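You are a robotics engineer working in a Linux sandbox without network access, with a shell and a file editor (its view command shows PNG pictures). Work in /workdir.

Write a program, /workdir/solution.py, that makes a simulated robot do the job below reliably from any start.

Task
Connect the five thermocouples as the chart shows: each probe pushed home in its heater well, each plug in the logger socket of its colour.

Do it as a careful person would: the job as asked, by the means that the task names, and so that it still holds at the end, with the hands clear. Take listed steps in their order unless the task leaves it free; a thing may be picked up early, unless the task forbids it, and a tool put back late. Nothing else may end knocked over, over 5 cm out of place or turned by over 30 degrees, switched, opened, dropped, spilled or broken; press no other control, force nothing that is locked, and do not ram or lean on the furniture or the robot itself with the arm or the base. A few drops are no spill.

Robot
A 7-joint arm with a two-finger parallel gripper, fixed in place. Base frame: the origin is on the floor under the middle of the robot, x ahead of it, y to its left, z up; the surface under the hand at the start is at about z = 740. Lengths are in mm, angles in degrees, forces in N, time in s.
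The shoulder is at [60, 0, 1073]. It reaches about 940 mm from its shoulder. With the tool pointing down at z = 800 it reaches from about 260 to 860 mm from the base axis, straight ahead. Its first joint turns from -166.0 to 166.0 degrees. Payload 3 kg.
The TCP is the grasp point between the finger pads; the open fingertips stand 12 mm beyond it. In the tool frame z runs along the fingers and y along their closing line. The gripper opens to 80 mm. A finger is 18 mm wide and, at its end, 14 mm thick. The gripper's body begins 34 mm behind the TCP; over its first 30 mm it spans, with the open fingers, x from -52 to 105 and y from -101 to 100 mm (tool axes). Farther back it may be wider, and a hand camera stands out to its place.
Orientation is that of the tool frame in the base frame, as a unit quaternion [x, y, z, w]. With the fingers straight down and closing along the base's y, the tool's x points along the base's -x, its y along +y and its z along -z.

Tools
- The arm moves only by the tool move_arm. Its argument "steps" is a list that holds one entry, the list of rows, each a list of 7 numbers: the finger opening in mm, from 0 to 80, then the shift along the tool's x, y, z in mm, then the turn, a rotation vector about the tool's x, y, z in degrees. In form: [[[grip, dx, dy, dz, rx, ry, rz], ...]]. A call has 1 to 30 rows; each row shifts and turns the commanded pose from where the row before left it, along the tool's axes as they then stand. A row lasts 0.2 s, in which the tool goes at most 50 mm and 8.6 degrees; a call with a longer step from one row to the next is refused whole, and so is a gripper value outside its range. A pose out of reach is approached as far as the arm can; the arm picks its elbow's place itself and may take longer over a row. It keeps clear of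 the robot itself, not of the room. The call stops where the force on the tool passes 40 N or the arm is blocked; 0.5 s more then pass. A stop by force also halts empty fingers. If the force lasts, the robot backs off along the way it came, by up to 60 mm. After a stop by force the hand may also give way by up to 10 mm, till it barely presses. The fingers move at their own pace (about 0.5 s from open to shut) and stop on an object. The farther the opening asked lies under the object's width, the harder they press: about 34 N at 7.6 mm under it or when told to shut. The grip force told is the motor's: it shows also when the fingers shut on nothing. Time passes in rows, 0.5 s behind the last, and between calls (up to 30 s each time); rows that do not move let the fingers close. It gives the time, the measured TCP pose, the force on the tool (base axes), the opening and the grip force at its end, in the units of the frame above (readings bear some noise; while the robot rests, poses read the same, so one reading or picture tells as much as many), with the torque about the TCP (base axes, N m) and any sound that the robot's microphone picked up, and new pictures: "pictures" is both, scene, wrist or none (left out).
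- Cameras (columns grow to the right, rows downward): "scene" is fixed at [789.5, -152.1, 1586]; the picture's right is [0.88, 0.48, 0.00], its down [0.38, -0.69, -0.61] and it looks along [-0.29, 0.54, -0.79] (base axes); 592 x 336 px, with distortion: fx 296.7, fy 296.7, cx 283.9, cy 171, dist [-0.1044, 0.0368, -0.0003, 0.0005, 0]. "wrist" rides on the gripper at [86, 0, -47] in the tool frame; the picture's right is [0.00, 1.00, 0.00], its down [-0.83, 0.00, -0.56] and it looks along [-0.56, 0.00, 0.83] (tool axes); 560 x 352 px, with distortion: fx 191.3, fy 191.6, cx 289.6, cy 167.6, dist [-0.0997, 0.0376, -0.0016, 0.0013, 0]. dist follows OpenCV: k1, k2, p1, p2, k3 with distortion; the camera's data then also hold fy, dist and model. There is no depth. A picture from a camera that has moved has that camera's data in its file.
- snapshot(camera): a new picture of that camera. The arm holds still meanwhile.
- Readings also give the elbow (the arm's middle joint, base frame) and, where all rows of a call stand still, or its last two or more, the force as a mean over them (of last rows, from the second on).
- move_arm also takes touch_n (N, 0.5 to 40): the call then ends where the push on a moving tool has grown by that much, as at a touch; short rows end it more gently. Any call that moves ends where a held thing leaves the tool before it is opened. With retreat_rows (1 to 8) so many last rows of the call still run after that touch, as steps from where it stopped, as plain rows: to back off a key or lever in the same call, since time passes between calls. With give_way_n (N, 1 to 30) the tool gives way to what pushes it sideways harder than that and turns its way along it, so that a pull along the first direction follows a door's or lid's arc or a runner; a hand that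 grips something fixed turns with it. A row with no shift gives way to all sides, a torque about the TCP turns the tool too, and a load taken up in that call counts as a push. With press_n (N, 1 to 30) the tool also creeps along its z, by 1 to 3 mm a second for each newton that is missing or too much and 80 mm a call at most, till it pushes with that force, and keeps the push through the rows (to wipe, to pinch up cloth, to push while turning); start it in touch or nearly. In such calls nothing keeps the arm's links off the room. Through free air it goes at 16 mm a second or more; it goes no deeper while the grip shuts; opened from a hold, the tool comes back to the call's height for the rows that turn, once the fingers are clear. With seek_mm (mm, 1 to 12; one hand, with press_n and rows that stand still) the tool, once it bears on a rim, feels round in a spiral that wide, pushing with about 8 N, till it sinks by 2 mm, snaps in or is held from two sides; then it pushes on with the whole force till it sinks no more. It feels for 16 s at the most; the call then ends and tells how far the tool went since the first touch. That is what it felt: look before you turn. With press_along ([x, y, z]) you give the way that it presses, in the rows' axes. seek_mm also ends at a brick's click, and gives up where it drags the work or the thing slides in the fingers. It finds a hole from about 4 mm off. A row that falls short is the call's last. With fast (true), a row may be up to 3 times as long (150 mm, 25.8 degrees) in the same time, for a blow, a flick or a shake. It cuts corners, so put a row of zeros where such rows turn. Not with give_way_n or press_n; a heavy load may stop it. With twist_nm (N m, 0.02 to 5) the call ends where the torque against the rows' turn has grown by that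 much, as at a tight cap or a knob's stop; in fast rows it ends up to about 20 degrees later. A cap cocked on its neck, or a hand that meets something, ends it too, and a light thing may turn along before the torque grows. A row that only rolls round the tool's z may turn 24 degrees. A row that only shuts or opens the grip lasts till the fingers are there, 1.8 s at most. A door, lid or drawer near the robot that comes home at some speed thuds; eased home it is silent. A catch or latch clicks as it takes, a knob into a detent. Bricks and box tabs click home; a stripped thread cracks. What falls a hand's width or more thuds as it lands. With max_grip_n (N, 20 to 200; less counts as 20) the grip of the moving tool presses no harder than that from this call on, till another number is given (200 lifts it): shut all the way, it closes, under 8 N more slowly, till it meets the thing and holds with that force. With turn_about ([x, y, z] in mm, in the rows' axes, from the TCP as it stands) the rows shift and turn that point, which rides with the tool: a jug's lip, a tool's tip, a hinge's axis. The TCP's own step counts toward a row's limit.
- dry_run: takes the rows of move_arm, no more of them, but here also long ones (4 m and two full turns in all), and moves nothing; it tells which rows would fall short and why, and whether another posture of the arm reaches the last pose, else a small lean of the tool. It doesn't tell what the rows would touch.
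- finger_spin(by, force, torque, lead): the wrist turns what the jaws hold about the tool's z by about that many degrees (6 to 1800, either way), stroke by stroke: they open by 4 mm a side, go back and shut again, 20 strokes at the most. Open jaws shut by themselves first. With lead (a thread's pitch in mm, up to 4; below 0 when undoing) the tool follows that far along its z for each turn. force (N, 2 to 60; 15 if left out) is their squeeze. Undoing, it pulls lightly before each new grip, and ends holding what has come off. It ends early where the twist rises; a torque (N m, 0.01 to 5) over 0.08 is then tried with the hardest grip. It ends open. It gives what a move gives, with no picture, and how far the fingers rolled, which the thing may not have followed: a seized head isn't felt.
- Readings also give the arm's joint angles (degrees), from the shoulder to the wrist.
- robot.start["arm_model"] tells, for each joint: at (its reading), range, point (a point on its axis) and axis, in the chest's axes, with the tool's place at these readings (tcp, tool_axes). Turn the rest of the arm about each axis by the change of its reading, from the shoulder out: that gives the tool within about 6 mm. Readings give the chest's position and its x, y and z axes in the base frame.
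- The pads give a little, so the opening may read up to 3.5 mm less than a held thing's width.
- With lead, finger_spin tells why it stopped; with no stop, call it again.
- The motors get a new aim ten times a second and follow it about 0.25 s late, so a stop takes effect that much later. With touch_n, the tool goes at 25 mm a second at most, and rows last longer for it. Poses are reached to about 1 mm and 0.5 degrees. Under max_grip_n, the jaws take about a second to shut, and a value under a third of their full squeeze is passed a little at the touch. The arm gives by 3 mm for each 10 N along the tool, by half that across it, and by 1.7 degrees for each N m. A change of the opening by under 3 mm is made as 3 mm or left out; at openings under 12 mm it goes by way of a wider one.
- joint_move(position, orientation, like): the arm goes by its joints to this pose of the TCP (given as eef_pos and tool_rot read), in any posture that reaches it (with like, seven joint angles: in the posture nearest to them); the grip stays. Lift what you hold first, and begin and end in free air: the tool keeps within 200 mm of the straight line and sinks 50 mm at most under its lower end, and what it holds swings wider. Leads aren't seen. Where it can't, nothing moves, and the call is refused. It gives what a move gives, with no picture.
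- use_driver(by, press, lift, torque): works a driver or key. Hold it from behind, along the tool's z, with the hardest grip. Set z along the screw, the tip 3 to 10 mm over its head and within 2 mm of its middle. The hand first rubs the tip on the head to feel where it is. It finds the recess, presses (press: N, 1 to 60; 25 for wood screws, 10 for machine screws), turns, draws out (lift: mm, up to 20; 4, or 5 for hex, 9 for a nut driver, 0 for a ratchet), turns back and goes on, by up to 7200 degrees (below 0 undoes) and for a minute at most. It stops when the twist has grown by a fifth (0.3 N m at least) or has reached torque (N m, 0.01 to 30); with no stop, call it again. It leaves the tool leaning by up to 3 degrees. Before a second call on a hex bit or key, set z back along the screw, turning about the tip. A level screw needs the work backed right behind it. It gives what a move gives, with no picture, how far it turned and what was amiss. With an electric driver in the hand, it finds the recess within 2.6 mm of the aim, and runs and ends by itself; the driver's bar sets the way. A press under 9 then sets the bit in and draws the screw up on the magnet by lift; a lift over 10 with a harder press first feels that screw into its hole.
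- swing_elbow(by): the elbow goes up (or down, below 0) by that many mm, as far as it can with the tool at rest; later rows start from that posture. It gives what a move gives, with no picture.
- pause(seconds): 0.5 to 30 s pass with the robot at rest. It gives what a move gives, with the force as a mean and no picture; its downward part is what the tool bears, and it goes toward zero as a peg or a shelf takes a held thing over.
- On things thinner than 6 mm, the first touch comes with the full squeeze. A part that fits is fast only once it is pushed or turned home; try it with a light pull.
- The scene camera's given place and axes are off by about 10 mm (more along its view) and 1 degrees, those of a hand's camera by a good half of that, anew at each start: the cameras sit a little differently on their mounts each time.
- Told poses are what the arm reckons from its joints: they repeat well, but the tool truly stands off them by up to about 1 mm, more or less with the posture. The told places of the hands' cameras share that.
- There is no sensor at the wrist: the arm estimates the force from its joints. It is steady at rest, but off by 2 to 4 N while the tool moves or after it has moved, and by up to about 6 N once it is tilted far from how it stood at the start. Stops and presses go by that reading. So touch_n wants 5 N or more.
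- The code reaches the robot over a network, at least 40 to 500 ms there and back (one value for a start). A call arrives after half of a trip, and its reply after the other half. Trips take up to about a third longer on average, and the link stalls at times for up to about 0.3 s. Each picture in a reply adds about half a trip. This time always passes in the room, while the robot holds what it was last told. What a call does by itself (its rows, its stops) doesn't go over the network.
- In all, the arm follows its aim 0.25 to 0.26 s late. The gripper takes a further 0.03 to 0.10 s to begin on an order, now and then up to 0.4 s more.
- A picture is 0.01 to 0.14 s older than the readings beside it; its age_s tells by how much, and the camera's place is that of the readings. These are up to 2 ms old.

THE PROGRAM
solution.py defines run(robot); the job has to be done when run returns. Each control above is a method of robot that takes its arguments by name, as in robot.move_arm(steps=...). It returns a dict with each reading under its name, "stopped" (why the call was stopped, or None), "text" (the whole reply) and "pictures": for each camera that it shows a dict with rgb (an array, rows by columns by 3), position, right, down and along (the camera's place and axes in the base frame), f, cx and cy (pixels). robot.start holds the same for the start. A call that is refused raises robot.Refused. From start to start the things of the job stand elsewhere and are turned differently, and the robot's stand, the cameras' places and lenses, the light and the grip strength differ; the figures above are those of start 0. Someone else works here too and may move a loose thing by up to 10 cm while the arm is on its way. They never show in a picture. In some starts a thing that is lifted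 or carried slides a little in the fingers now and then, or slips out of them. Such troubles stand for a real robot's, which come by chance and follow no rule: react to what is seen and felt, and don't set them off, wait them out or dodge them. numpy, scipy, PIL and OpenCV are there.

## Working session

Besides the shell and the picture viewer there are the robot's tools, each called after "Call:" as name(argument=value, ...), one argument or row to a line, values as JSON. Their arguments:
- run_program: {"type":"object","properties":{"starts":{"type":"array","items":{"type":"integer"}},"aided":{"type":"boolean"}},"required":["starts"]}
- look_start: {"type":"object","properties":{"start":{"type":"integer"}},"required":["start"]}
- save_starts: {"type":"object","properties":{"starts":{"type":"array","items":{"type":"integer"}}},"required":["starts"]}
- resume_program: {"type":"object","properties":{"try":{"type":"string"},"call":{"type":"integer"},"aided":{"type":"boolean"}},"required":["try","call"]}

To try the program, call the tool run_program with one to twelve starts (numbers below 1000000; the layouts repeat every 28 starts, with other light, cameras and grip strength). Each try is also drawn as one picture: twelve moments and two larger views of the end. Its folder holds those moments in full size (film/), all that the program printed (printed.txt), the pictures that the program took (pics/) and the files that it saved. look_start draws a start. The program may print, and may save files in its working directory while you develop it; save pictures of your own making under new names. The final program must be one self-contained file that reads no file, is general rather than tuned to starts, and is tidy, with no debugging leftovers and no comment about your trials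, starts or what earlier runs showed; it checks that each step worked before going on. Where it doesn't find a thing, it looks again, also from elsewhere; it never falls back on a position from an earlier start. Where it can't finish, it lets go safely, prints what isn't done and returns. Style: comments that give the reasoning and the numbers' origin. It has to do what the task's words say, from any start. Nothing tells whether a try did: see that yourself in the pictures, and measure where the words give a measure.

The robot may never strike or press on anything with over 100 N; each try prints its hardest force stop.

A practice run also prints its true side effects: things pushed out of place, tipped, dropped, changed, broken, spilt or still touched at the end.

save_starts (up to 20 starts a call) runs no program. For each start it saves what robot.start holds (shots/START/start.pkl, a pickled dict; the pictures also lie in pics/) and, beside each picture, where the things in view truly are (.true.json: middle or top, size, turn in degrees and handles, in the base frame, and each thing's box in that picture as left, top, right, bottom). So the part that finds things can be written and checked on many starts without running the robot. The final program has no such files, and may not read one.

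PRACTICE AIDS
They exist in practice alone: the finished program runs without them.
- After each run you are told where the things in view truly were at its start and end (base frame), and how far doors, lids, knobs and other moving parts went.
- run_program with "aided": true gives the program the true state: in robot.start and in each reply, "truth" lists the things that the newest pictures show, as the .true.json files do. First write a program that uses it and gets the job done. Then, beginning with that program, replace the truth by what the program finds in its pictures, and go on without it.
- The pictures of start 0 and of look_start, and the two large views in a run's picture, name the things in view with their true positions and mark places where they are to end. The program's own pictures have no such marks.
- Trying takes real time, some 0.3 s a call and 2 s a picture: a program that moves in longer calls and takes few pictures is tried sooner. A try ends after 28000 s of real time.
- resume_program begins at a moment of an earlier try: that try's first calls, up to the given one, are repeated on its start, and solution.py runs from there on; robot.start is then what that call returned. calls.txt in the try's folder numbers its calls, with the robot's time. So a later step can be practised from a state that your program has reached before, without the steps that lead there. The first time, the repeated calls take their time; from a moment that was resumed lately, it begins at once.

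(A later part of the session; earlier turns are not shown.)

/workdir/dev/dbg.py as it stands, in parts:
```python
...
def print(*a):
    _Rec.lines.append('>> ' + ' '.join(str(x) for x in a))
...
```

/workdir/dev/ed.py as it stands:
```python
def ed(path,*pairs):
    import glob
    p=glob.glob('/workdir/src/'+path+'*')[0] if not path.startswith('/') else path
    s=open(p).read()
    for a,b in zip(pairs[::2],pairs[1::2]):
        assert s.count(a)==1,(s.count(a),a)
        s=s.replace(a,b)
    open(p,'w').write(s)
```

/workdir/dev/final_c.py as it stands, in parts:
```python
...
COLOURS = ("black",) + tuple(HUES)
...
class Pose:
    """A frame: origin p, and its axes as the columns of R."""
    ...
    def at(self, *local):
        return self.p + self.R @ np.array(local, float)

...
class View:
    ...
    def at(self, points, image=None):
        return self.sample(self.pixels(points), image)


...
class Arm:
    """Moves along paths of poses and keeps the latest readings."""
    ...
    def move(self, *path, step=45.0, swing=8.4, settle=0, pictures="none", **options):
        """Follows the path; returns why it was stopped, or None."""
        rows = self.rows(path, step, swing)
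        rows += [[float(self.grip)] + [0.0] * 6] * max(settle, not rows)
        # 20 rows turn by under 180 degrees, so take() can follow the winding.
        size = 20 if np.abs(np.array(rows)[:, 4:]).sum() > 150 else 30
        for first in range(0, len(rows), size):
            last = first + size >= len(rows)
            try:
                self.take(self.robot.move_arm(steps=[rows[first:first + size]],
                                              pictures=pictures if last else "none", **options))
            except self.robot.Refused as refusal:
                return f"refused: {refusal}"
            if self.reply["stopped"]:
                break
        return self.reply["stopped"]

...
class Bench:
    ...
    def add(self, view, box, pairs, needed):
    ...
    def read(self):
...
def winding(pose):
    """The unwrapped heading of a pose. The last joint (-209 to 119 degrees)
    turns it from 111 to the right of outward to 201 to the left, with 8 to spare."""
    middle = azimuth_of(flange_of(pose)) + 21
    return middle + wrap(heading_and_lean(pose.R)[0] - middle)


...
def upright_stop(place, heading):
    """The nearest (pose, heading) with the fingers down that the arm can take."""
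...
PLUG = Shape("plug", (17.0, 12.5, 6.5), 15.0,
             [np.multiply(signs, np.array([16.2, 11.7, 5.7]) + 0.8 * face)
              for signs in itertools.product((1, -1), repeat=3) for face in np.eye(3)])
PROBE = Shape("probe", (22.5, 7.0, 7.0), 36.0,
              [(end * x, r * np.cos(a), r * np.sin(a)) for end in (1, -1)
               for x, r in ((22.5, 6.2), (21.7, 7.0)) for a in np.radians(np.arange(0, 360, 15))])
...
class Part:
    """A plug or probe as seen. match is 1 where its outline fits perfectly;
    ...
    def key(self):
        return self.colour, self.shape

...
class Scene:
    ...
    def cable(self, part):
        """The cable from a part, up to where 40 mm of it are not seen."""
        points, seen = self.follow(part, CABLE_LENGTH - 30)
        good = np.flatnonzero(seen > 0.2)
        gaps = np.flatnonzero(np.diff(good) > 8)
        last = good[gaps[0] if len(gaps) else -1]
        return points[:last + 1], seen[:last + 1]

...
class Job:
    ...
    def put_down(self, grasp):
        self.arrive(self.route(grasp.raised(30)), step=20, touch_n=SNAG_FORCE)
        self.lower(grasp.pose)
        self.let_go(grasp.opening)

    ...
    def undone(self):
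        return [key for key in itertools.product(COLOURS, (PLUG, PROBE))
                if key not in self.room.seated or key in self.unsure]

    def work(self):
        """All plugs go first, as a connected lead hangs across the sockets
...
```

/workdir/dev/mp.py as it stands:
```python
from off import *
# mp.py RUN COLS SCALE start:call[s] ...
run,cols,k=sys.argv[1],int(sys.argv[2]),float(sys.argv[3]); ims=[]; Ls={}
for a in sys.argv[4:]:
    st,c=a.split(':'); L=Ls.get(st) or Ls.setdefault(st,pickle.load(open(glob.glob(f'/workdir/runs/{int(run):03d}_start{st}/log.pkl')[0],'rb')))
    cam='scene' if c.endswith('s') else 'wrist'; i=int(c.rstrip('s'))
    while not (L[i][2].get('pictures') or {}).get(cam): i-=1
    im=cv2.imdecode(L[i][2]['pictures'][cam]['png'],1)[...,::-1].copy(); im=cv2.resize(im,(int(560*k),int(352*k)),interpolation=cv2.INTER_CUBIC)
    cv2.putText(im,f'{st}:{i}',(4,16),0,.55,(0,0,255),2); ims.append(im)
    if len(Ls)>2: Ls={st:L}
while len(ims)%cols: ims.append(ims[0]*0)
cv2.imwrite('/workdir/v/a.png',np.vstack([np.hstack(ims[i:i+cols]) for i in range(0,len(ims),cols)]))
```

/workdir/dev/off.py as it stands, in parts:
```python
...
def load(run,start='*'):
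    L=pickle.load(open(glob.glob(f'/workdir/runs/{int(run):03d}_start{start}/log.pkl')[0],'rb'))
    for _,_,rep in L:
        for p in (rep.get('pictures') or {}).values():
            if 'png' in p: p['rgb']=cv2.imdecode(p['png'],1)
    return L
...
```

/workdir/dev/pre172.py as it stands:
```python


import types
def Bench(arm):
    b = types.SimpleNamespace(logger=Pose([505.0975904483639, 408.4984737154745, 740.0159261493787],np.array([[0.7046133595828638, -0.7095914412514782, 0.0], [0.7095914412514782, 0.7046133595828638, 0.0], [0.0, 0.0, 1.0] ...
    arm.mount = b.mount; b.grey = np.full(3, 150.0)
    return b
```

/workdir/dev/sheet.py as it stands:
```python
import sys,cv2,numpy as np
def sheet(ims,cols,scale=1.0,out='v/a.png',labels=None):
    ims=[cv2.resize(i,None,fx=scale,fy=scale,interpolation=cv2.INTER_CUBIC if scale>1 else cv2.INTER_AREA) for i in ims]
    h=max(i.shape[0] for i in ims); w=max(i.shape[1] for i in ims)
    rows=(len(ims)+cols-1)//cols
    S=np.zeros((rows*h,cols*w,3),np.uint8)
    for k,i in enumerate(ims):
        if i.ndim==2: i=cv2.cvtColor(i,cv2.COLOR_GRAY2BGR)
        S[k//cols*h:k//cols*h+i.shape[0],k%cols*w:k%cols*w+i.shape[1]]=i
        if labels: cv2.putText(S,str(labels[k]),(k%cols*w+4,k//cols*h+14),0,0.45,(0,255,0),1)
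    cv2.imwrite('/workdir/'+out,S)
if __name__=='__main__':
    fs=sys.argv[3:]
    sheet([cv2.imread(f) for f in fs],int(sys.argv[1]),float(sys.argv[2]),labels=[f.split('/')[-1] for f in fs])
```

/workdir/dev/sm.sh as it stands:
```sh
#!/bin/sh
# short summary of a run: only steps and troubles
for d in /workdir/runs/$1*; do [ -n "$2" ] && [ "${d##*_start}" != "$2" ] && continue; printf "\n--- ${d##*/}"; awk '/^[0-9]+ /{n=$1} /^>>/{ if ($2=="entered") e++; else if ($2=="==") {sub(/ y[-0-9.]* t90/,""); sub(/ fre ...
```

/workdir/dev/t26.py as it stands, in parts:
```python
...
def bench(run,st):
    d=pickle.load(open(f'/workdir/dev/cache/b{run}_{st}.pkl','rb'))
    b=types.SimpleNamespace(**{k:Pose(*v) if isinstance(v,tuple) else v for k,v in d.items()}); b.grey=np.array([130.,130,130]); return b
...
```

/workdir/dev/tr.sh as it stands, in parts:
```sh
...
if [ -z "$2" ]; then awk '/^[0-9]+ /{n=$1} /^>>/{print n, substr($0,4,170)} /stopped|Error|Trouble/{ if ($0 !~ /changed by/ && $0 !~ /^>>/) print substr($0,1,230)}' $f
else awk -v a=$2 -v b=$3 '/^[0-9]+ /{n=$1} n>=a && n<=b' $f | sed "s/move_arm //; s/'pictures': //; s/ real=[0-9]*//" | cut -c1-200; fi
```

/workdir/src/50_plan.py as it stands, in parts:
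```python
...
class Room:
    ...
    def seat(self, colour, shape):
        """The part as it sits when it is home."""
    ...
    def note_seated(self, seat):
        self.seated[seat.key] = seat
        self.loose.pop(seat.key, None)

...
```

```bash
cd /workdir/dev; python3 - <<'E'
from ed import ed
ed('60','''                    self.put_down(put)
                    self.room.loose[part.key] = laid
                    self.room.laid.setdefault(part.key, []).append(laid.pose.p)
''','''                    self.room.laid.setdefault(part.key, []).append(laid.pose.p)
                    self.put_down(put)
                    self.room.loose[part.key] = laid
''','''                return self.room.snagged.add(key)
''','''                # A caught probe is tried by a wider way at once, as the next leads would pin its cable.
                again = key[1] is PROBE and key in self.room.origins and key not in self.room.snagged
                self.room.snagged.add(key)
                if not again:
                    return
''')
ed('50','''# the places where each part has been put down''','''# the places that each part has been carried to''',
'''        # Where it has been laid before it was not handy after all, or its cable drew it away.
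''','''        # A place that was tried before was not handy after all, or its cable did not let it lie there.
''',
'''            arc = [(-175, 240, 50), (-180, 110, 210)] if held.key in self.snagged else [(-65, 250, 160), (-85, 80, 275)]
            low, high = (upright_stop(plug + logger.R @ [u, side * v, z], start[1] + share * (winding(before) - start[1]))
                         for (u, v, z), share in zip(arc, (0.35, 0.7)))
''','''            arc = np.array(WIDE_ARC if held.key in self.snagged else ARC) * [1, side, 1]
            low, high = (upright_stop(plug + logger.R @ place, start[1] + share * (winding(before) - start[1]))
                         for place, share in zip(arc, (0.35, 0.7)))
''','''            # An arc of 300 mm about its plug lifts the whole cable, in front of the other plugs.
            # One that got caught is first drawn out low, from under the bends of their cables.
''','',
'''NUDGE = 60.0 ''','''# A probe led 300 mm from its plug lifts the whole cable, in front of the other plugs.
# The wide arc first draws it out from under the bends of their cables, too.
ARC, WIDE_ARC = ((-65, 250, 160), (-85, 80, 275)), ((-175, 240, 50), (-180, 110, 210))
NUDGE = 60.0 ''')
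E
sed -n 1,18p ../src/50_plan.py
cp pre172.py pre.py; cat >> pre.py <<'E'
def run(robot):
    job = Job(Arm(robot)); room = job.room; L = job.bench.logger
    for c in ("purple", "black", "orange", "blue", "yellow"): room.note_seated(room.seat(c, PLUG))
    room.note_seated(room.seat("yellow", PROBE))
    for c, p in (("blue", (30, -90, 67)), ("orange", (50, 190, 7)), ("black", (150, 231, 7)), ("purple", (-60, -200, 7))):
        room.loose[c, PROBE] = Part(c, PROBE, Pose(L.at(*p), L.R))
    room.origins["blue", PROBE] = L.at(45, 290, 7)
    room.snagged.add(("blue", PROBE))
    job.take_stock = lambda: list(COLOURS)
    job.work()
    print([k[0]+k[1].name for k in job.undone()])
E
sh build.sh dev/pre.py
```

```text
# ---------------------------------------------------------------- planning

HOVER = 55.0          # the last look is taken from this far above a grasp
LOOP_HEIGHT = 88.0         # the cables of seated probes arch up to 80 mm above the heater
PROBE_LEAN = 45.0
CORNER = (-70.0, 190.0)    # where a plug passes the logger's corner, in its frame
SWEEP_GAP = 40.0       # a cable that is drawn along bows out by about this much
PEEL_HEIGHT = 250.0    # lifts a lead's loop off the table, but not its other end
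TOW_HEIGHT = 8.0       # fingers that draw a cable pass over other cables
# A probe led 300 mm from its plug lifts the whole cable, in front of the other plugs.
# The wide arc first draws it out from under the bends of their cables, too.
ARC, WIDE_ARC = ((-65, 250, 160), (-85, 80, 275)), ((-175, 240, 50), (-180, 110, 210))
NUDGE = 60.0           # takes a part from the logger's wall to where the hand fits


class Grasp:
    """A tool pose, the opening to come down with, and the width of the catch."""
```

Call:
resume_program(
  try="042_start172",
  call=233,
  aided=true,
)

```text
start 172: the program ran to its end; ended at 2328 s after 605 calls; force stops 0; side effects: none; picture: runs/047_start172/film.png
truly, at the start (base frame, mm): yellow thermocouple lead middle [834.0, 134.0, 742.0]; thermocouple plug middle [828.0, 270.0, 746.0], turned -7.0 degrees; thermocouple probe middle [872.0, 270.0, 747.0], turned -7.0 degrees; black thermocouple lead middle [364.0, 590.0, 742.0]; thermocouple plug middle [483.0, 656.0, 746.0], turned -52.0 degrees; thermocouple probe middle [460.0, 694.0, 747.0], turned -52.0 degrees; blue thermocouple lead middle [183.0, 630.0, 743.0]; thermocouple plug middle [282.0, 723.0, 746.0], turned -41.0 degrees; thermocouple probe middle [251.0, 755.0, 747.0], turned -37.0 degrees; purple thermocouple lead middle [522.0, 159.0, 740.0]; thermocouple plug middle [624.0, 249.0, 746.0], turned -58.0 degrees; thermocouple probe middle [652.0, 215.0, 747.0], turned -58.0 degrees; orange thermocouple lead middle [211.0, 583.0, 743.0]; thermocouple plug middle [336.0, 644.0, 746.0], turned -57.0 degrees; thermocouple probe middle [311.0, 677.0, 747.0], turned -53.0 degrees
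truly, at the end (base frame, mm): yellow thermocouple lead middle [541.0, 409.0, 813.0]; thermocouple plug middle [432.0, 465.0, 776.0], turned -43.0 degrees; thermocouple probe middle [633.0, 474.0, 837.0], turned 139.0 degrees; black thermocouple lead middle [455.0, 523.0, 796.0]; thermocouple plug middle [464.0, 433.0, 776.0], turned -45.0 degrees; thermocouple probe middle [543.0, 564.0, 837.0], turned 137.0 degrees; blue thermocouple lead middle [549.0, 427.0, 825.0]; thermocouple plug middle [497.0, 399.0, 776.0], turned -47.0 degrees; thermocouple probe middle [662.0, 445.0, 837.0], turned 18.0 degrees; purple thermocouple lead middle [538.0, 457.0, 827.0]; thermocouple plug middle [531.0, 366.0, 776.0], turned -45.0 degrees; thermocouple probe middle [605.0, 519.0, 835.0], turned -73.0 degrees; orange thermocouple lead middle [526.0, 421.0, 828.0]; thermocouple plug middle [564.0, 333.0, 776.0], turned -45.0 degrees; thermocouple probe middle [603.0, 504.0, 837.0], turned -79.0 degrees
>> ['purpleprobe'] real 3226
```

```bash
cd /workdir/dev; sh sm.sh 047
```

```text
--- 047_start172
3 blue probe [36 -100 68] -154 0.83 | 8 shift [-100 260 7] 0 w 14.0
21 blue probe [-107 263 7] -140 0.88 y28 t85 | 26 shift [-60 320 7] -75 w 14.0
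41 blue probe [-71 297 7] -176 0.88 y4 t85 | 102 blue probe: it does not go in | 104 while laying it back: the hand was stopped in row 25: the force on the tool changed by as 
111 blue probe [-69 291 7] -160 0.84 T[-2 1 4] y-35 t95 | e29 snap out -0.2
167 orange probe [-31 137 7] 60 0.92 | 172 shift [-120 240 7] 0 w 14.0
185 orange probe [-108 218 7] 84 0.92 | 190 shift [-120 140 7] -165 w 14.0
204 orange probe [-124 126 7] -64 0.87 y72 t91 | e1 snap out -0.5
224 black probe [150 231 7] 12 0.88 | 229 shift [160 280 7] 0 w 14.0
242 black probe [158 280 7] 14 0.86 | e1 snap out -0.5
261 purple probe [-50 -165 7] -40 0.91 | 266 shift [-60 -260 7] 0 w 14.0
279 purple probe [-60 -260 7] -41 0.92 | e1 NOSNAP | 293 pressed 856.5 [-2.1 -1.1 21.8] | 294 pressed 856.5 [-0.9 -0.6 29.7] snap out 2.8 | 303 pressed 871.3 [-1.7 -2.4 29.2] snap out 3.2 | e1 NOSNAP | 317 pressed 870.7 [-2.7 -3 22.7] | 318 pressed 870.1 [-1.8 -1.8 30.1] out 4.5 | 327 pressed 868.4 [-2.7 -4.9 30.5] out 3.5 | e6 NOSNAP out None out None out None | 361 purple probe: it is not in its seat
371 purple probe [145 40 98] 6 0.66 T[4 -2 -2] y-44 t84 | 372 nudge [182 64 104] [0 -80 0] out None out None out None | 399 purple probe: it is nowhere to be seen out None out None out None | 424 purple probe: it is nowhere to be seen out None out None out None | 447 purple probe: it is nowhere to be seen out None out None out None | 472 purple probe: it is nowhere to be seen out None out None out None | 495 purple probe: it is nowhere to be seen out None out None out None | 525 purple probe: it is nowhere to be seen out None out None out None | 548 purple probe: it is nowhere to be seen out None out None out None | 571 purple probe: it is nowhere to be seen out None out None out None | 594 purple probe: it is nowhere to be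 seen out -0.8 | 605 ['purpleprobe']
```

```bash
cd /workdir/dev; grep -v ' dry ' ../runs/047_start172/trace.txt | cut -c1-200 | sed 's/real=[0-9]* //; s/q=\[[^]]*\]//; s/move_arm //; s/, .press_along.: [^}]*//' | awk '/^[0-9]+ /{n=$1} n>=288 && n<=362' | cut -c1-150 | grep -v "'touch_n': 12\|'touch_n': 9}" | head -90; rm -f ../v/a.png; python3 mp.py 47 3 0.95 172:289 172:296 172:305 172:313 172:314 172:320 172:329 172:337 172:338 172:358 172:360 172:371
```

```text
288 n=20 {'pictures': 'both', 'touch_n': 14.0} t=1478.8 p=[530.2, 493.4, 978.8] F=[0.0, 0.8, 1.0] w=12.5   
>> held T[ 1 -1  0] y136.0 t1
289 n=15 {'pictures': 'both', 'touch_n': 14.0} t=1485.1 p=[569.8, 534.1, 897.6] F=[-1.0, 0.7, -0.3] w=12.5   
291 n=19 {'touch_n': 8} t=1490.8 p=[565.2, 528.2, 871.7] F=[-1.4, 0.8, 3.4] w=12.5   
>> entered 0 0 19.2 [-3.4  1.6 -0.4]
292 n=28 {'touch_n': 22.0} t=1495.7 p=[565.8, 527.9, 857.7] F=[-0.9, 1.7, 3.2] w=12.5   stopped in row 21: the force on the tool changed by as much
>> pushed 2.9 [-3.2  1.8  0.6] 
293 n=11 {'press_n': 22.0, 'give_way_n': 4} t=1498.5 p=[565.4, 527.7, 856.5] F=[-2.1, -1.1, 21.8] w=1
>> pressed 856.5 [-2.1 -1.1 21.8] 
294 n=11 {'press_n': 30.0, 'give_way_n': 4} t=1501.4 p=[565.4, 527.6, 856.5] F=[-0.9, -0.6, 29.7] w=
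>> pressed 856.5 [-0.9 -0.6 29.7] snap
295 n=1 {} t=1503.7 p=[565.4, 527.8, 857.3] F=[-0.5, 1.7, 0.5] w=22.6   
296 n=7 {'pictures': 'both'} t=1505.8 p=[536.8, 499.5, 878.0] F=[-0.5, -1.7, 1.0] w=22.6   
297 n=4 {'pictures': 'both'} t=1507.4 p=[536.5, 499.0, 900.1] F=[-0.3, -0.8, 0.1] w=22.6   
>> out 2.8 T[-2 -2  1] y135.0 t1
298 n=11 {'pictures': 'both'} t=1510.6 p=[570.7, 534.5, 926.7] F=[-1.0, 0.5, -0.3] w=25.4   
301 n=1 {} t=1516.4 p=[571.6, 534.6, 872.3] F=[0.6, 0.6, 2.2] w=12.7   
302 n=27 {'twist_nm': 1.0} t=1522.5 p=[571.9, 534.9, 878.4] F=[-0.6, -0.5, -4.9] w=12.7   
303 n=11 {'press_n': 30.0, 'give_way_n': 4} t=1525.3 p=[572.0, 535.1, 871.3] F=[-1.7, -2.4, 29.2]
>> pressed 871.3 [-1.7 -2.4 29.2] snap
304 n=1 {} t=1527.2 p=[572.4, 535.3, 873.1] F=[0.2, -0.4, 0.7] w=24.8   
305 n=7 {'pictures': 'both'} t=1529.3 p=[569.7, 532.4, 905.3] F=[-1.5, 1.0, -0.8] w=24.8   
306 n=24 {'pictures': 'both'} t=1535.0 p=[536.1, 499.3, 900.8] F=[0.5, -0.3, 1.3] w=24.8   
>> out 3.2 T[-3 -2  1] y36.0 t0
307 n=11 {'pictures': 'both'} t=1538.1 p=[571.4, 534.5, 927.2] F=[0.3, -0.7, -1.4] w=24.8   
310 n=1 {} t=1543.9 p=[570.9, 534.1, 871.4] F=[0.0, -0.5, 1.4] w=13.0   
311 n=16 {'give_way_n': 8} t=1547.9 p=[570.9, 534.8, 905.9] F=[-0.6, 0.3, -1.4] w=12.8  pop 
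313 n=2 {'pictures': 'both', 'touch_n': 14.0} t=1558.2 p=[570.9, 534.5, 918.6] F=[0.8, -0.1, -2.7] w=12.8   
315 n=19 {'touch_n': 8} t=1563.9 p=[571.7, 534.7, 885.2] F=[0.5, 0.3, 2.6] w=12.8   
>> entered 0 0 18.9 [-2.6 -0.1  0.6]
316 n=28 {'touch_n': 22.0} t=1568.2 p=[571.7, 534.4, 871.1] F=[-1.9, -1.3, 2.9] w=12.8   stopped in row 18: the force on the tool changed by as much a
>> pushed 3.0 [-2.9  0.4 -2.3] 
317 n=11 {'press_n': 22.0, 'give_way_n': 4} t=1571.1 p=[571.5, 534.5, 870.7] F=[-2.7, -3.0, 22.7
>> pressed 870.7 [-2.7 -3.  22.7] 
318 n=11 {'press_n': 30.0, 'give_way_n': 4} t=1573.9 p=[571.4, 534.3, 870.1] F=[-1.8, -1.8, 30.1] 
>> pressed 870.1 [-1.8 -1.8 30.1] 
319 n=1 {} t=1575.8 p=[571.1, 534.7, 871.1] F=[-1.2, 1.5, 0.2] w=22.6   
320 n=7 {'pictures': 'both'} t=1577.9 p=[568.8, 533.2, 903.0] F=[-1.4, 0.8, -9.7] w=22.6   
321 n=11 {'pictures': 'both'} t=1580.9 p=[537.4, 498.8, 903.6] F=[-0.8, 0.1, -0.1] w=22.8   
>> out 4.5 T[-5 -2  1] y41.0 t1
322 n=11 {'pictures': 'both'} t=1584.1 p=[570.9, 534.4, 927.6] F=[-0.6, -2.1, -0.6] w=25.8   
325 n=1 {} t=1591.8 p=[572.0, 534.8, 872.0] F=[-1.0, -0.9, -1.7] w=13.7   
326 n=27 {'twist_nm': 1.0} t=1597.9 p=[571.6, 535.0, 880.6] F=[-0.1, -0.9, -0.8] w=13.7   
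327 n=11 {'press_n': 30.0, 'give_way_n': 4} t=1600.8 p=[572.7, 535.1, 868.4] F=[-2.7, -4.9, 30.5] 
>> pressed 868.4 [-2.7 -4.9 30.5] 
328 n=1 {} t=1602.7 p=[572.9, 534.9, 869.7] F=[-1.0, -0.3, -0.3] w=24.5   
329 n=7 {'pictures': 'both'} t=1604.7 p=[570.7, 533.6, 903.2] F=[0.3, -1.0, -0.9] w=24.6   
330 n=24 {'pictures': 'both'} t=1610.4 p=[536.5, 499.1, 899.7] F=[-1.2, 0.4, 0.1] w=24.6   
>> out 3.5 T[-3 -2  1] y-56.0 t0
331 n=11 {'pictures': 'both'} t=1613.5 p=[570.6, 534.6, 927.7] F=[0.1, -0.5, -0.6] w=24.6   
334 n=1 {} t=1619.3 p=[572.2, 533.2, 873.0] F=[1.3, -3.0, 1.4] w=13.3   
335 n=16 {'give_way_n': 8} t=1623.2 p=[572.7, 537.1, 907.9] F=[0.0, -0.2, -2.9] w=12.8   
337 n=2 {'pictures': 'both', 'touch_n': 14.0} t=1633.4 p=[570.9, 533.7, 919.0] F=[0.0, -0.9, -0.9] w=12.6   
339 n=19 {'touch_n': 8} t=1636.9 p=[571.9, 534.6, 907.5] F=[-0.4, -1.2, -0.3] w=12.6   stopped in row 8: the force on the tool changed by as much as w
>> entered 0 0 -2.0 [ 0.3 -0.6 -1.1]
340 n=1 {} t=1637.8 p=[571.0, 534.4, 910.5] F=[-0.5, -1.0, -1.4] w=12.6   
342 n=19 {'touch_n': 8} t=1640.8 p=[573.1, 535.8, 907.2] F=[-0.2, -0.7, -0.8] w=12.6   stopped in row 8: the force on the tool changed by as much as w
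>> entered -2 0 -1.7 [ 0.8 -0.4 -0.6]
343 n=1 {} t=1641.7 p=[572.6, 534.5, 910.6] F=[-0.9, -0.6, -1.5] w=12.6   
345 n=19 {'touch_n': 8} t=1644.7 p=[569.5, 534.2, 907.4] F=[-0.5, 0.1, -0.3] w=12.6   stopped in row 7: the force on the tool changed by as much as wa
>> entered 2 0 -1.9 [ 0.3  0.4 -0.3]
346 n=1 {} t=1645.6 p=[569.3, 534.1, 909.8] F=[-0.6, -0.1, -1.5] w=12.6   
348 n=19 {'touch_n': 8} t=1649.1 p=[574.3, 537.3, 907.2] F=[-0.7, -1.1, -0.3] w=12.6   stopped in row 8: the force on the tool changed by as much as w
>> entered -4 0 -1.7 [ 0.3 -0.3 -1.3]
349 n=1 {} t=1649.9 p=[574.0, 537.0, 909.7] F=[-0.8, -1.1, -0.9] w=12.6   
351 n=19 {'touch_n': 8} t=1653.2 p=[568.1, 532.3, 907.3] F=[-1.1, -0.7, -0.2] w=12.6   stopped in row 8: the force on the tool changed by as much as w
>> entered 4 0 -1.8 [ 0.2  0.3 -1.3]
352 n=1 {} t=1654.1 p=[568.0, 531.9, 910.1] F=[-1.4, -0.3, -0.9] w=12.6   
354 n=19 {'touch_n': 8} t=1659.6 p=[574.9, 538.3, 885.7] F=[0.6, -0.1, 0.5] w=12.6   
355 n=6 {'touch_n': 10} t=1661.5 p=[571.5, 534.8, 883.6] F=[-0.1, 0.3, 0.3] w=12.6   
>> entered -4.5 0 21.9 [-0.3  0.3  0.1]
356 n=26 {'touch_n': 22.0} t=1667.3 p=[573.1, 538.5, 857.3] F=[2.4, 5.6, 16.4] w=12.6   
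>> pushed -12.2 [-16.4   2.2   5.7] 
357 n=1 {} t=1670.0 p=[572.6, 539.8, 860.0] F=[0.4, 0.0, 0.3] w=22.1   
358 n=7 {'pictures': 'both'} t=1672.1 p=[571.4, 535.1, 899.1] F=[0.3, -1.2, -1.9] w=22.6   
359 n=12 {'pictures': 'both'} t=1675.3 p=[535.8, 499.1, 900.3] F=[0.1, 0.0, 0.7] w=22.6   
>> out None T[ 2 -2 27] y-44.0 t84
360 n=4 {'pictures': 'both'} t=1677.0 p=[518.8, 517.4, 925.5] F=[-0.6, 0.5, -0.4] w=22.6   
>> out None T[ 2 -2 27] y-44.0 t84
361 n=5 {'pictures': 'both'} t=1679.0 p=[554.0, 481.7, 925.1] F=[-2.0, 0.2, 0.9] w=22.6   
>> out None T[ 2 -2 27] y-44.0 t84
>> purple probe: it is not in its seat
362 n=1 {} t=1680.1 p=[554.0, 481.7, 925.0] F=[-2.2, 0.2, 0.9] w=22.6   
```

View /workdir/v/a.png

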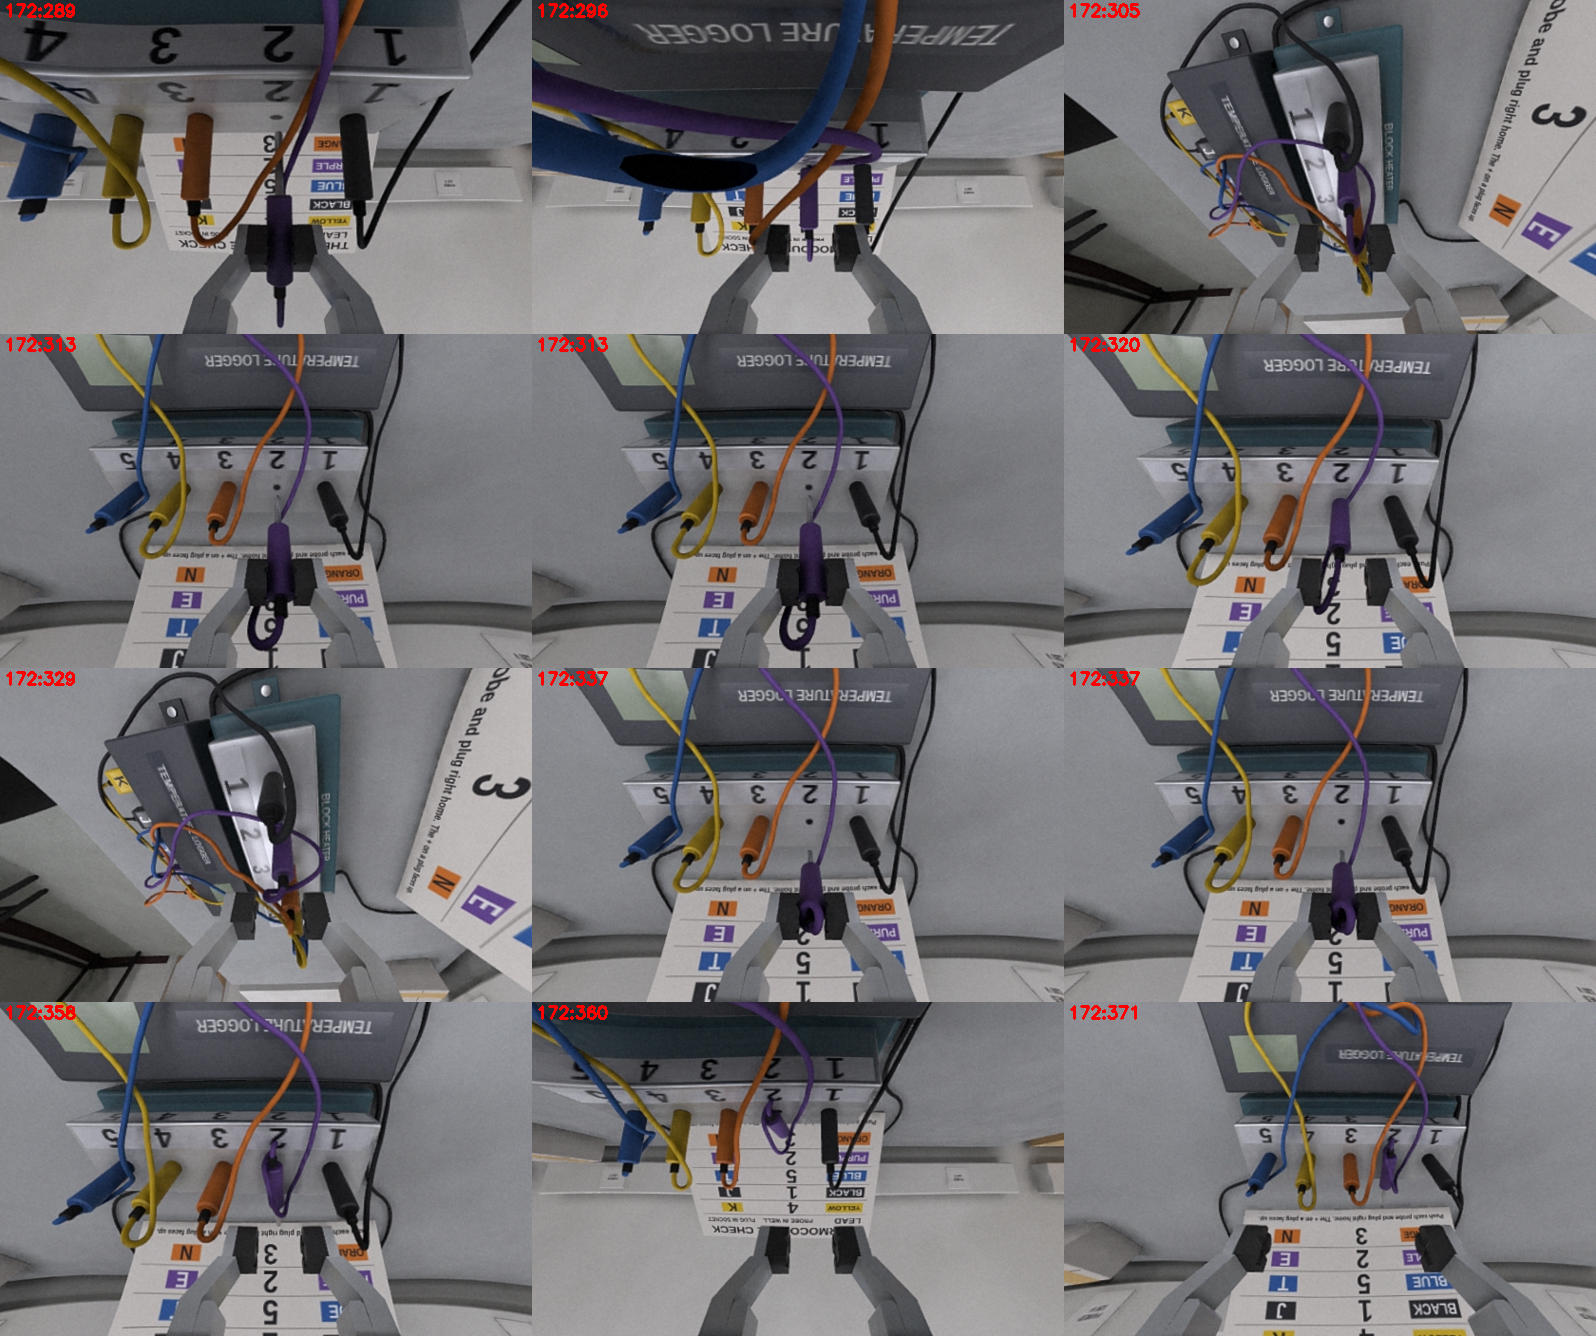

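```bash
cd /workdir/runs; for d in 0{29,30,31,32,33,35,36,38,39,40,41,44,45,46,47}_start*; do [ -f $d/trace.txt ] || continue; awk -v d=$d '/^>> ==/{if(n>0&&bad)print d,w,s; w=$3" "$4; s="";n=0;bad=0} /^>> out /{n++; s=s" "$3; if(w~/probe/ && ($3=="None"||$3+0>=2))bad=1} /twist_nm/{s=s" sw"} /give_way_n.: 8/{s=s" rake"} /^>> inspect/{if(n>0&&bad)print d,w,s; n=0;bad=0;s=""} END{if(n>0&&bad)print d,w,s}' $d/trace.txt; done | cut -c1-140; cat 0{29,30,31,32,33,35,36,38,40}_start*/trace.txt | grep -c '^>> == .* probe'; ls -d 0{29,30,31,32,33,35,36,38,40}_start* | wc -l; sed -n 288,312p ../src/60_job.py
```

```text
029_start1 orange probe  3.5 sw 4.2 sw 4.8 sw 3.8 sw 4.2
029_start1 black probe  4.0
029_start1 black probe  4.0
029_start1 black probe  3.8
029_start18 orange probe  2.8 sw -0.2
029_start18 purple probe  2.8 sw 3.5 sw 3.2 sw 5.5 sw 3.2
029_start18 black probe  2.2 sw -1.2
029_start18 black probe  3.2
029_start18 black probe  3.2
029_start18 black probe  3.2
029_start27 orange probe  2.5 sw 0.2 sw -0.8
029_start27 black probe  3.2 sw -1.2
029_start7 orange probe  3.5 sw
029_start7 black probe  -1.2 3.2 sw 3.5 sw 2.8 sw 4.0
029_start7 black probe  -1.0 3.8 -1.0
029_start7 black probe  -0.8 4.2 -0.8
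033_start11 purple probe  3.5 sw 3.8 rake -0.5
033_start14 black probe  4.5 sw -0.2
033_start9 purple probe  3.2 sw 3.0 rake -0.2
033_start9 black probe  None None None None None None None None None None None None None None None
033_start9 black probe  None None None None None None None None None None None None
038_start528 blue probe  4.0 sw 0.0
040_start512 black probe  3.0 sw 0.8 -0.2
040_start521 purple probe  None None None
047_start172 purple probe  2.8 sw 3.2 rake 4.5 sw 3.5 rake None None None
047_start172 purple probe  None None None
047_start172 purple probe  None None None None None None None None None None None None
047_start172 purple probe  None None None None None None None None None None None None
301
39

    def entries(self, seat, home):
        """Gets the nose into its hole, and yields the pose to push on to.

        A part pivots easily between the pads, so its nose may be off in the
        plane between them, and rubbing it about would only pivot it more.
        It is set down lightly at one place after another instead."""
        arm, way, nose = self.arm, seat.pose.x, seat.shape.nose
        tip = seat.pose.at(seat.shape.half[0] + nose, 0, 0)
        for swung, sideways, pitch in TOUCHES:
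            offset = swung * np.cross(home.y, way) + sideways * home.y
            spin = turn(home.y * pitch * (seat.shape is PLUG))
            aim = Pose(tip + offset + spin @ (home.p - tip), spin @ home.R)
            if swung and not self.room.fits(aim, arm.opening, self.room.fixed, 2, 0):
                continue
            arm.move(aim.shifted(-way * (nose + 5)), step=5, swing=4, touch_n=9)
            arm.move(aim.shifted(-way * (nose + 3)), aim.shifted(-way * 0.4 * nose), step=1.5, touch_n=8)
            if seat.shape is PROBE and swung and self.depth(seat) < nose - 4:
                # There is no room to lean the hand more; coming back over the well sets a probe straight.
                aim = home.shifted(0.25 * offset)
                arm.move(aim.shifted(-way * self.depth(seat)), aim.shifted(-way * 0.4 * nose), step=1.2, touch_n=10)
            self.check_grip()
            debug("entered", swung, sideways, round(nose - self.depth(seat), 1), (arm.force @ seat.pose.R).round(1))
            if self.depth(seat) < 0.7 * nose:
                yield aim
```

```bash
cd /workdir/dev; rm -f ../v/a.png; python3 - <<'E'
from off import *
import re
rows=[]
for run,st,col in (('033',11,'purple'),('033',9,'purple'),('033',14,'black'),('038',528,'blue'),('040',512,'black'),('047',172,'purple')):
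    d=f'/workdir/runs/{run}_start{st}/'; T=open(d+'trace.txt').read().split('\n'); L=pickle.load(open(d+'log.pkl','rb'))
    n=0;w='';ent=None;ev=[]
    for l in T:
        m=re.match(r'(\d+) ',l)
        if m: n=int(m.group(1))
        if l.startswith('>> =='): w=l
        if col+' probe' in w:
            if l.startswith('>> entered') and not ev: ent=n; w0=w
            if l.startswith('>> out ') and (ev or (l.split()[2]!='None' and float(l.split()[2])>=2)): ev.append((n,l[3:]))
            if 'twist_nm' in l: ev.append((n,'sw'))
    print(run,st,w0[3:50],ev[:6])
    def pic(i,back=True):
        while not (L[i][2].get('pictures') or {}).get('wrist'): i+=-1 if back else 1
        im=cv2.imdecode(L[i][2]['pictures']['wrist']['png'],1)[...,::-1][20:352,130:450].copy(); cv2.putText(im,f'{run}/{st}:{i}',(4,16),0,.5,(0,0,255),2); return im
    sw=[e[0] for e in ev if e[1]=='sw'][0]; outs=[e[0] for e in ev if e[1]!='sw']
    rows.append(np.hstack([pic(ent),pic(outs[0]),pic(sw),pic(sw,False),pic(outs[1])]))
    del L
cv2.imwrite('/workdir/v/a.png',np.vstack(rows))
E
```

```text
Traceback (most recent call last):
  File "<stdin>", line 5, in <module>
FileNotFoundError: [Errno 2] No such file or directory: '/workdir/runs/033_start11/log.pkl'
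```

View /workdir/v/a.png

```text
The path /workdir/v/a.png does not exist. Please provide a valid path.
```

```bash
cd /workdir/runs; ls */log.pkl | tr '\n' ' '; echo; ls 033_start11 033_start11/pics | head -20; df -h /workdir | tail -1; for d in 033_start11 033_start9 033_start14 038_start528 040_start512; do awk -v d=$d '/^>> ==/{w=$0} /twist_nm/{print d, substr(w,1,70)}' $d/trace.txt; done
```

```text
004_start2/log.pkl 005_start2/log.pkl 006_start2/log.pkl 007_start2/log.pkl 008_start1/log.pkl 008_start2/log.pkl 008_start9/log.pkl 009_start0/log.pkl 009_start1/log.pkl 009_start2/log.pkl 009_start3/log.pkl 009_start4/log.pkl 009_start5/log.pkl 009_start6/log.pkl 009_start7/log.pkl 010_start6/log.pkl 011_start6/log.pkl 012_start0/log.pkl 012_start2/log.pkl 012_start3/log.pkl 012_start4/log.pkl 012_start6/log.pkl 012_start9/log.pkl 013_start1/log.pkl 013_start10/log.pkl 013_start2/log.pkl 013_start3/log.pkl 013_start4/log.pkl 013_start5/log.pkl 013_start6/log.pkl 015_start0/log.pkl 016_start0/log.pkl 017_start0/log.pkl 023_start20/log.pkl 024_start20/log.pkl 025_start20/log.pkl 026_start20/log.pkl 028_start8/log.pkl 030_start1/log.pkl 031_start18/log.pkl 032_start18/log.pkl 035_start108/log.pkl 036_start114/log.pkl 038_start119/log.pkl 038_start127/log.pkl 038_start511/log.pkl 038_start519/log.pkl 038_start524/log.pkl 038_start528/log.pkl 039_start519/log.pkl 040_start512/log.pkl 040_start517/log.pkl 040_start521/log.pkl 040_start522/log.pkl 040_start523/log.pkl 040_start526/log.pkl 040_start529/log.pkl 040_start539/log.pkl 040_start547/log.pkl 040_start567/log.pkl 040_start575/log.pkl 040_start595/log.pkl 041_start521/log.pkl 043_start172/log.pkl 044_start172/log.pkl 045_start172/log.pkl 046_start172/log.pkl 047_start172/log.pkl 
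033_start11:
calls.txt
film.png
printed.txt
solution.py
trace.txt
/dev/vda        252G  5.3G   76G   7% /
033_start11 >> == purple probe [  -1. -258.    7.] -12 0.9 free 200.0 T[ 0 -1  0] 
033_start9 >> == purple probe [ -60. -237.    7.] -33 0.88 free 200.0 T[0 1 0] y-
033_start14 >> == black probe [111. 265.   7.] 48 0.88 free 200.0 T[1 1 0] y3.0 t9
038_start528 >> == blue probe [ 31. 356.   7.] 60 0.91 free 200.0 T[1 0 0] y15.0 t9
040_start512 >> == black probe [-37. 282.   7.] 43 0.85 free 200.0 T[ 0 -1  0] y-3.ls: cannot access '033_start11/pics': No such file or directory
```

```bash
cd /workdir/dev; rm -f ../v/a.png; sh sm.sh 031 | cut -c1-300; sh sm.sh 032 | cut -c1-400; python3 - <<'E'
from off import *
import re
rows=[]
for run,st,col in (('038',528,'blue'),('040',512,'black'),('047',172,'purple'),('032',18,'purple')):
    d=f'/workdir/runs/{run}_start{st}/'; T=open(d+'trace.txt').read().split('\n'); L=pickle.load(open(d+'log.pkl','rb'))
    n=0;w='' if run!='032' else 'purple probe';ent=1;ev=[]
    for l in T:
        m=re.match(r'(\d+) ',l)
        if m: n=int(m.group(1))
        if l.startswith('>> =='): w=l
        if col+' probe' in w:
            if l.startswith('>> entered') and not ev: ent=n
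            if l.startswith('>> out ') and (ev or (l.split()[2]!='None' and float(l.split()[2])>=2)): ev.append((n,l[3:]))
            if 'twist_nm' in l: ev.append((n,'sw'))
    print(run,st,ev[:6])
    def pic(i,back=True):
        while i>0 and not (L[i][2].get('pictures') or {}).get('wrist'): i+=-1 if back else 1
        im=cv2.imdecode(L[i][2]['pictures']['wrist']['png'],1)[...,::-1][60:352,160:420].copy(); im=cv2.resize(im,None,fx=1.3,fy=1.3,interpolation=cv2.INTER_CUBIC); cv2.putText(im,f'{run}/{st}:{i}',(4,16),0,.5,(0,0,255),2); return im
    try:
        sw=[e[0] for e in ev if e[1]=='sw'][0]; outs=[e[0] for e in ev if e[1]!='sw']
        rows.append(np.hstack([pic(ent),pic(outs[0]),pic(sw),pic(sw,False),pic(outs[1])]))
    except IndexError: pass
    del L
cv2.imwrite('/workdir/v/a.png',np.vstack(rows))
E
```

```text
--- 031_start18 out 2.8 | e1 NOSNAP | 14 pressed 871.4 [-3 -3.3 22.4] | 15 pressed 871.2 [-1.7 -2 29.4] out 3.2 | e1 NOSNAP | 28 pressed 872.2 [-3.4 -2.5 22.2] | 29 pressed 871.7 [-4.5 -2.3 30 ] out 3.2

--- 032_start18 out 3.2 | e1 snap out -0.8
038 528 [(224, 'out 4.0 T[-3  1  0] y139.0 t0'), (233, 'sw'), (237, 'out 0.0 T[0 1 0] y-122.0 t0')]
040 512 [(413, 'out 3.0 T[ 0 -1  0] y137.0 t0'), (420, 'sw'), (424, 'out 0.8 T[ 0 -1  0] y-105.0 t0'), (425, 'out -0.2 T[ 0 -1  0] y137.0 t0')]
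047 172 [(297, 'out 2.8 T[-2 -2  1] y135.0 t1'), (302, 'sw'), (306, 'out 3.2 T[-3 -2  1] y36.0 t0'), (321, 'out 4.5 T[-5 -2  1] y41.0 t1'), (326, 'sw'), (330, 'out 3.5 T[-3 -2  1] y-56.0 t0')]
032 18 [(4, 'out 3.2 T[-3  0  0] y-105.0 t1'), (17, 'out -0.8 T[0 1 1] y-105.0 t0')]
```

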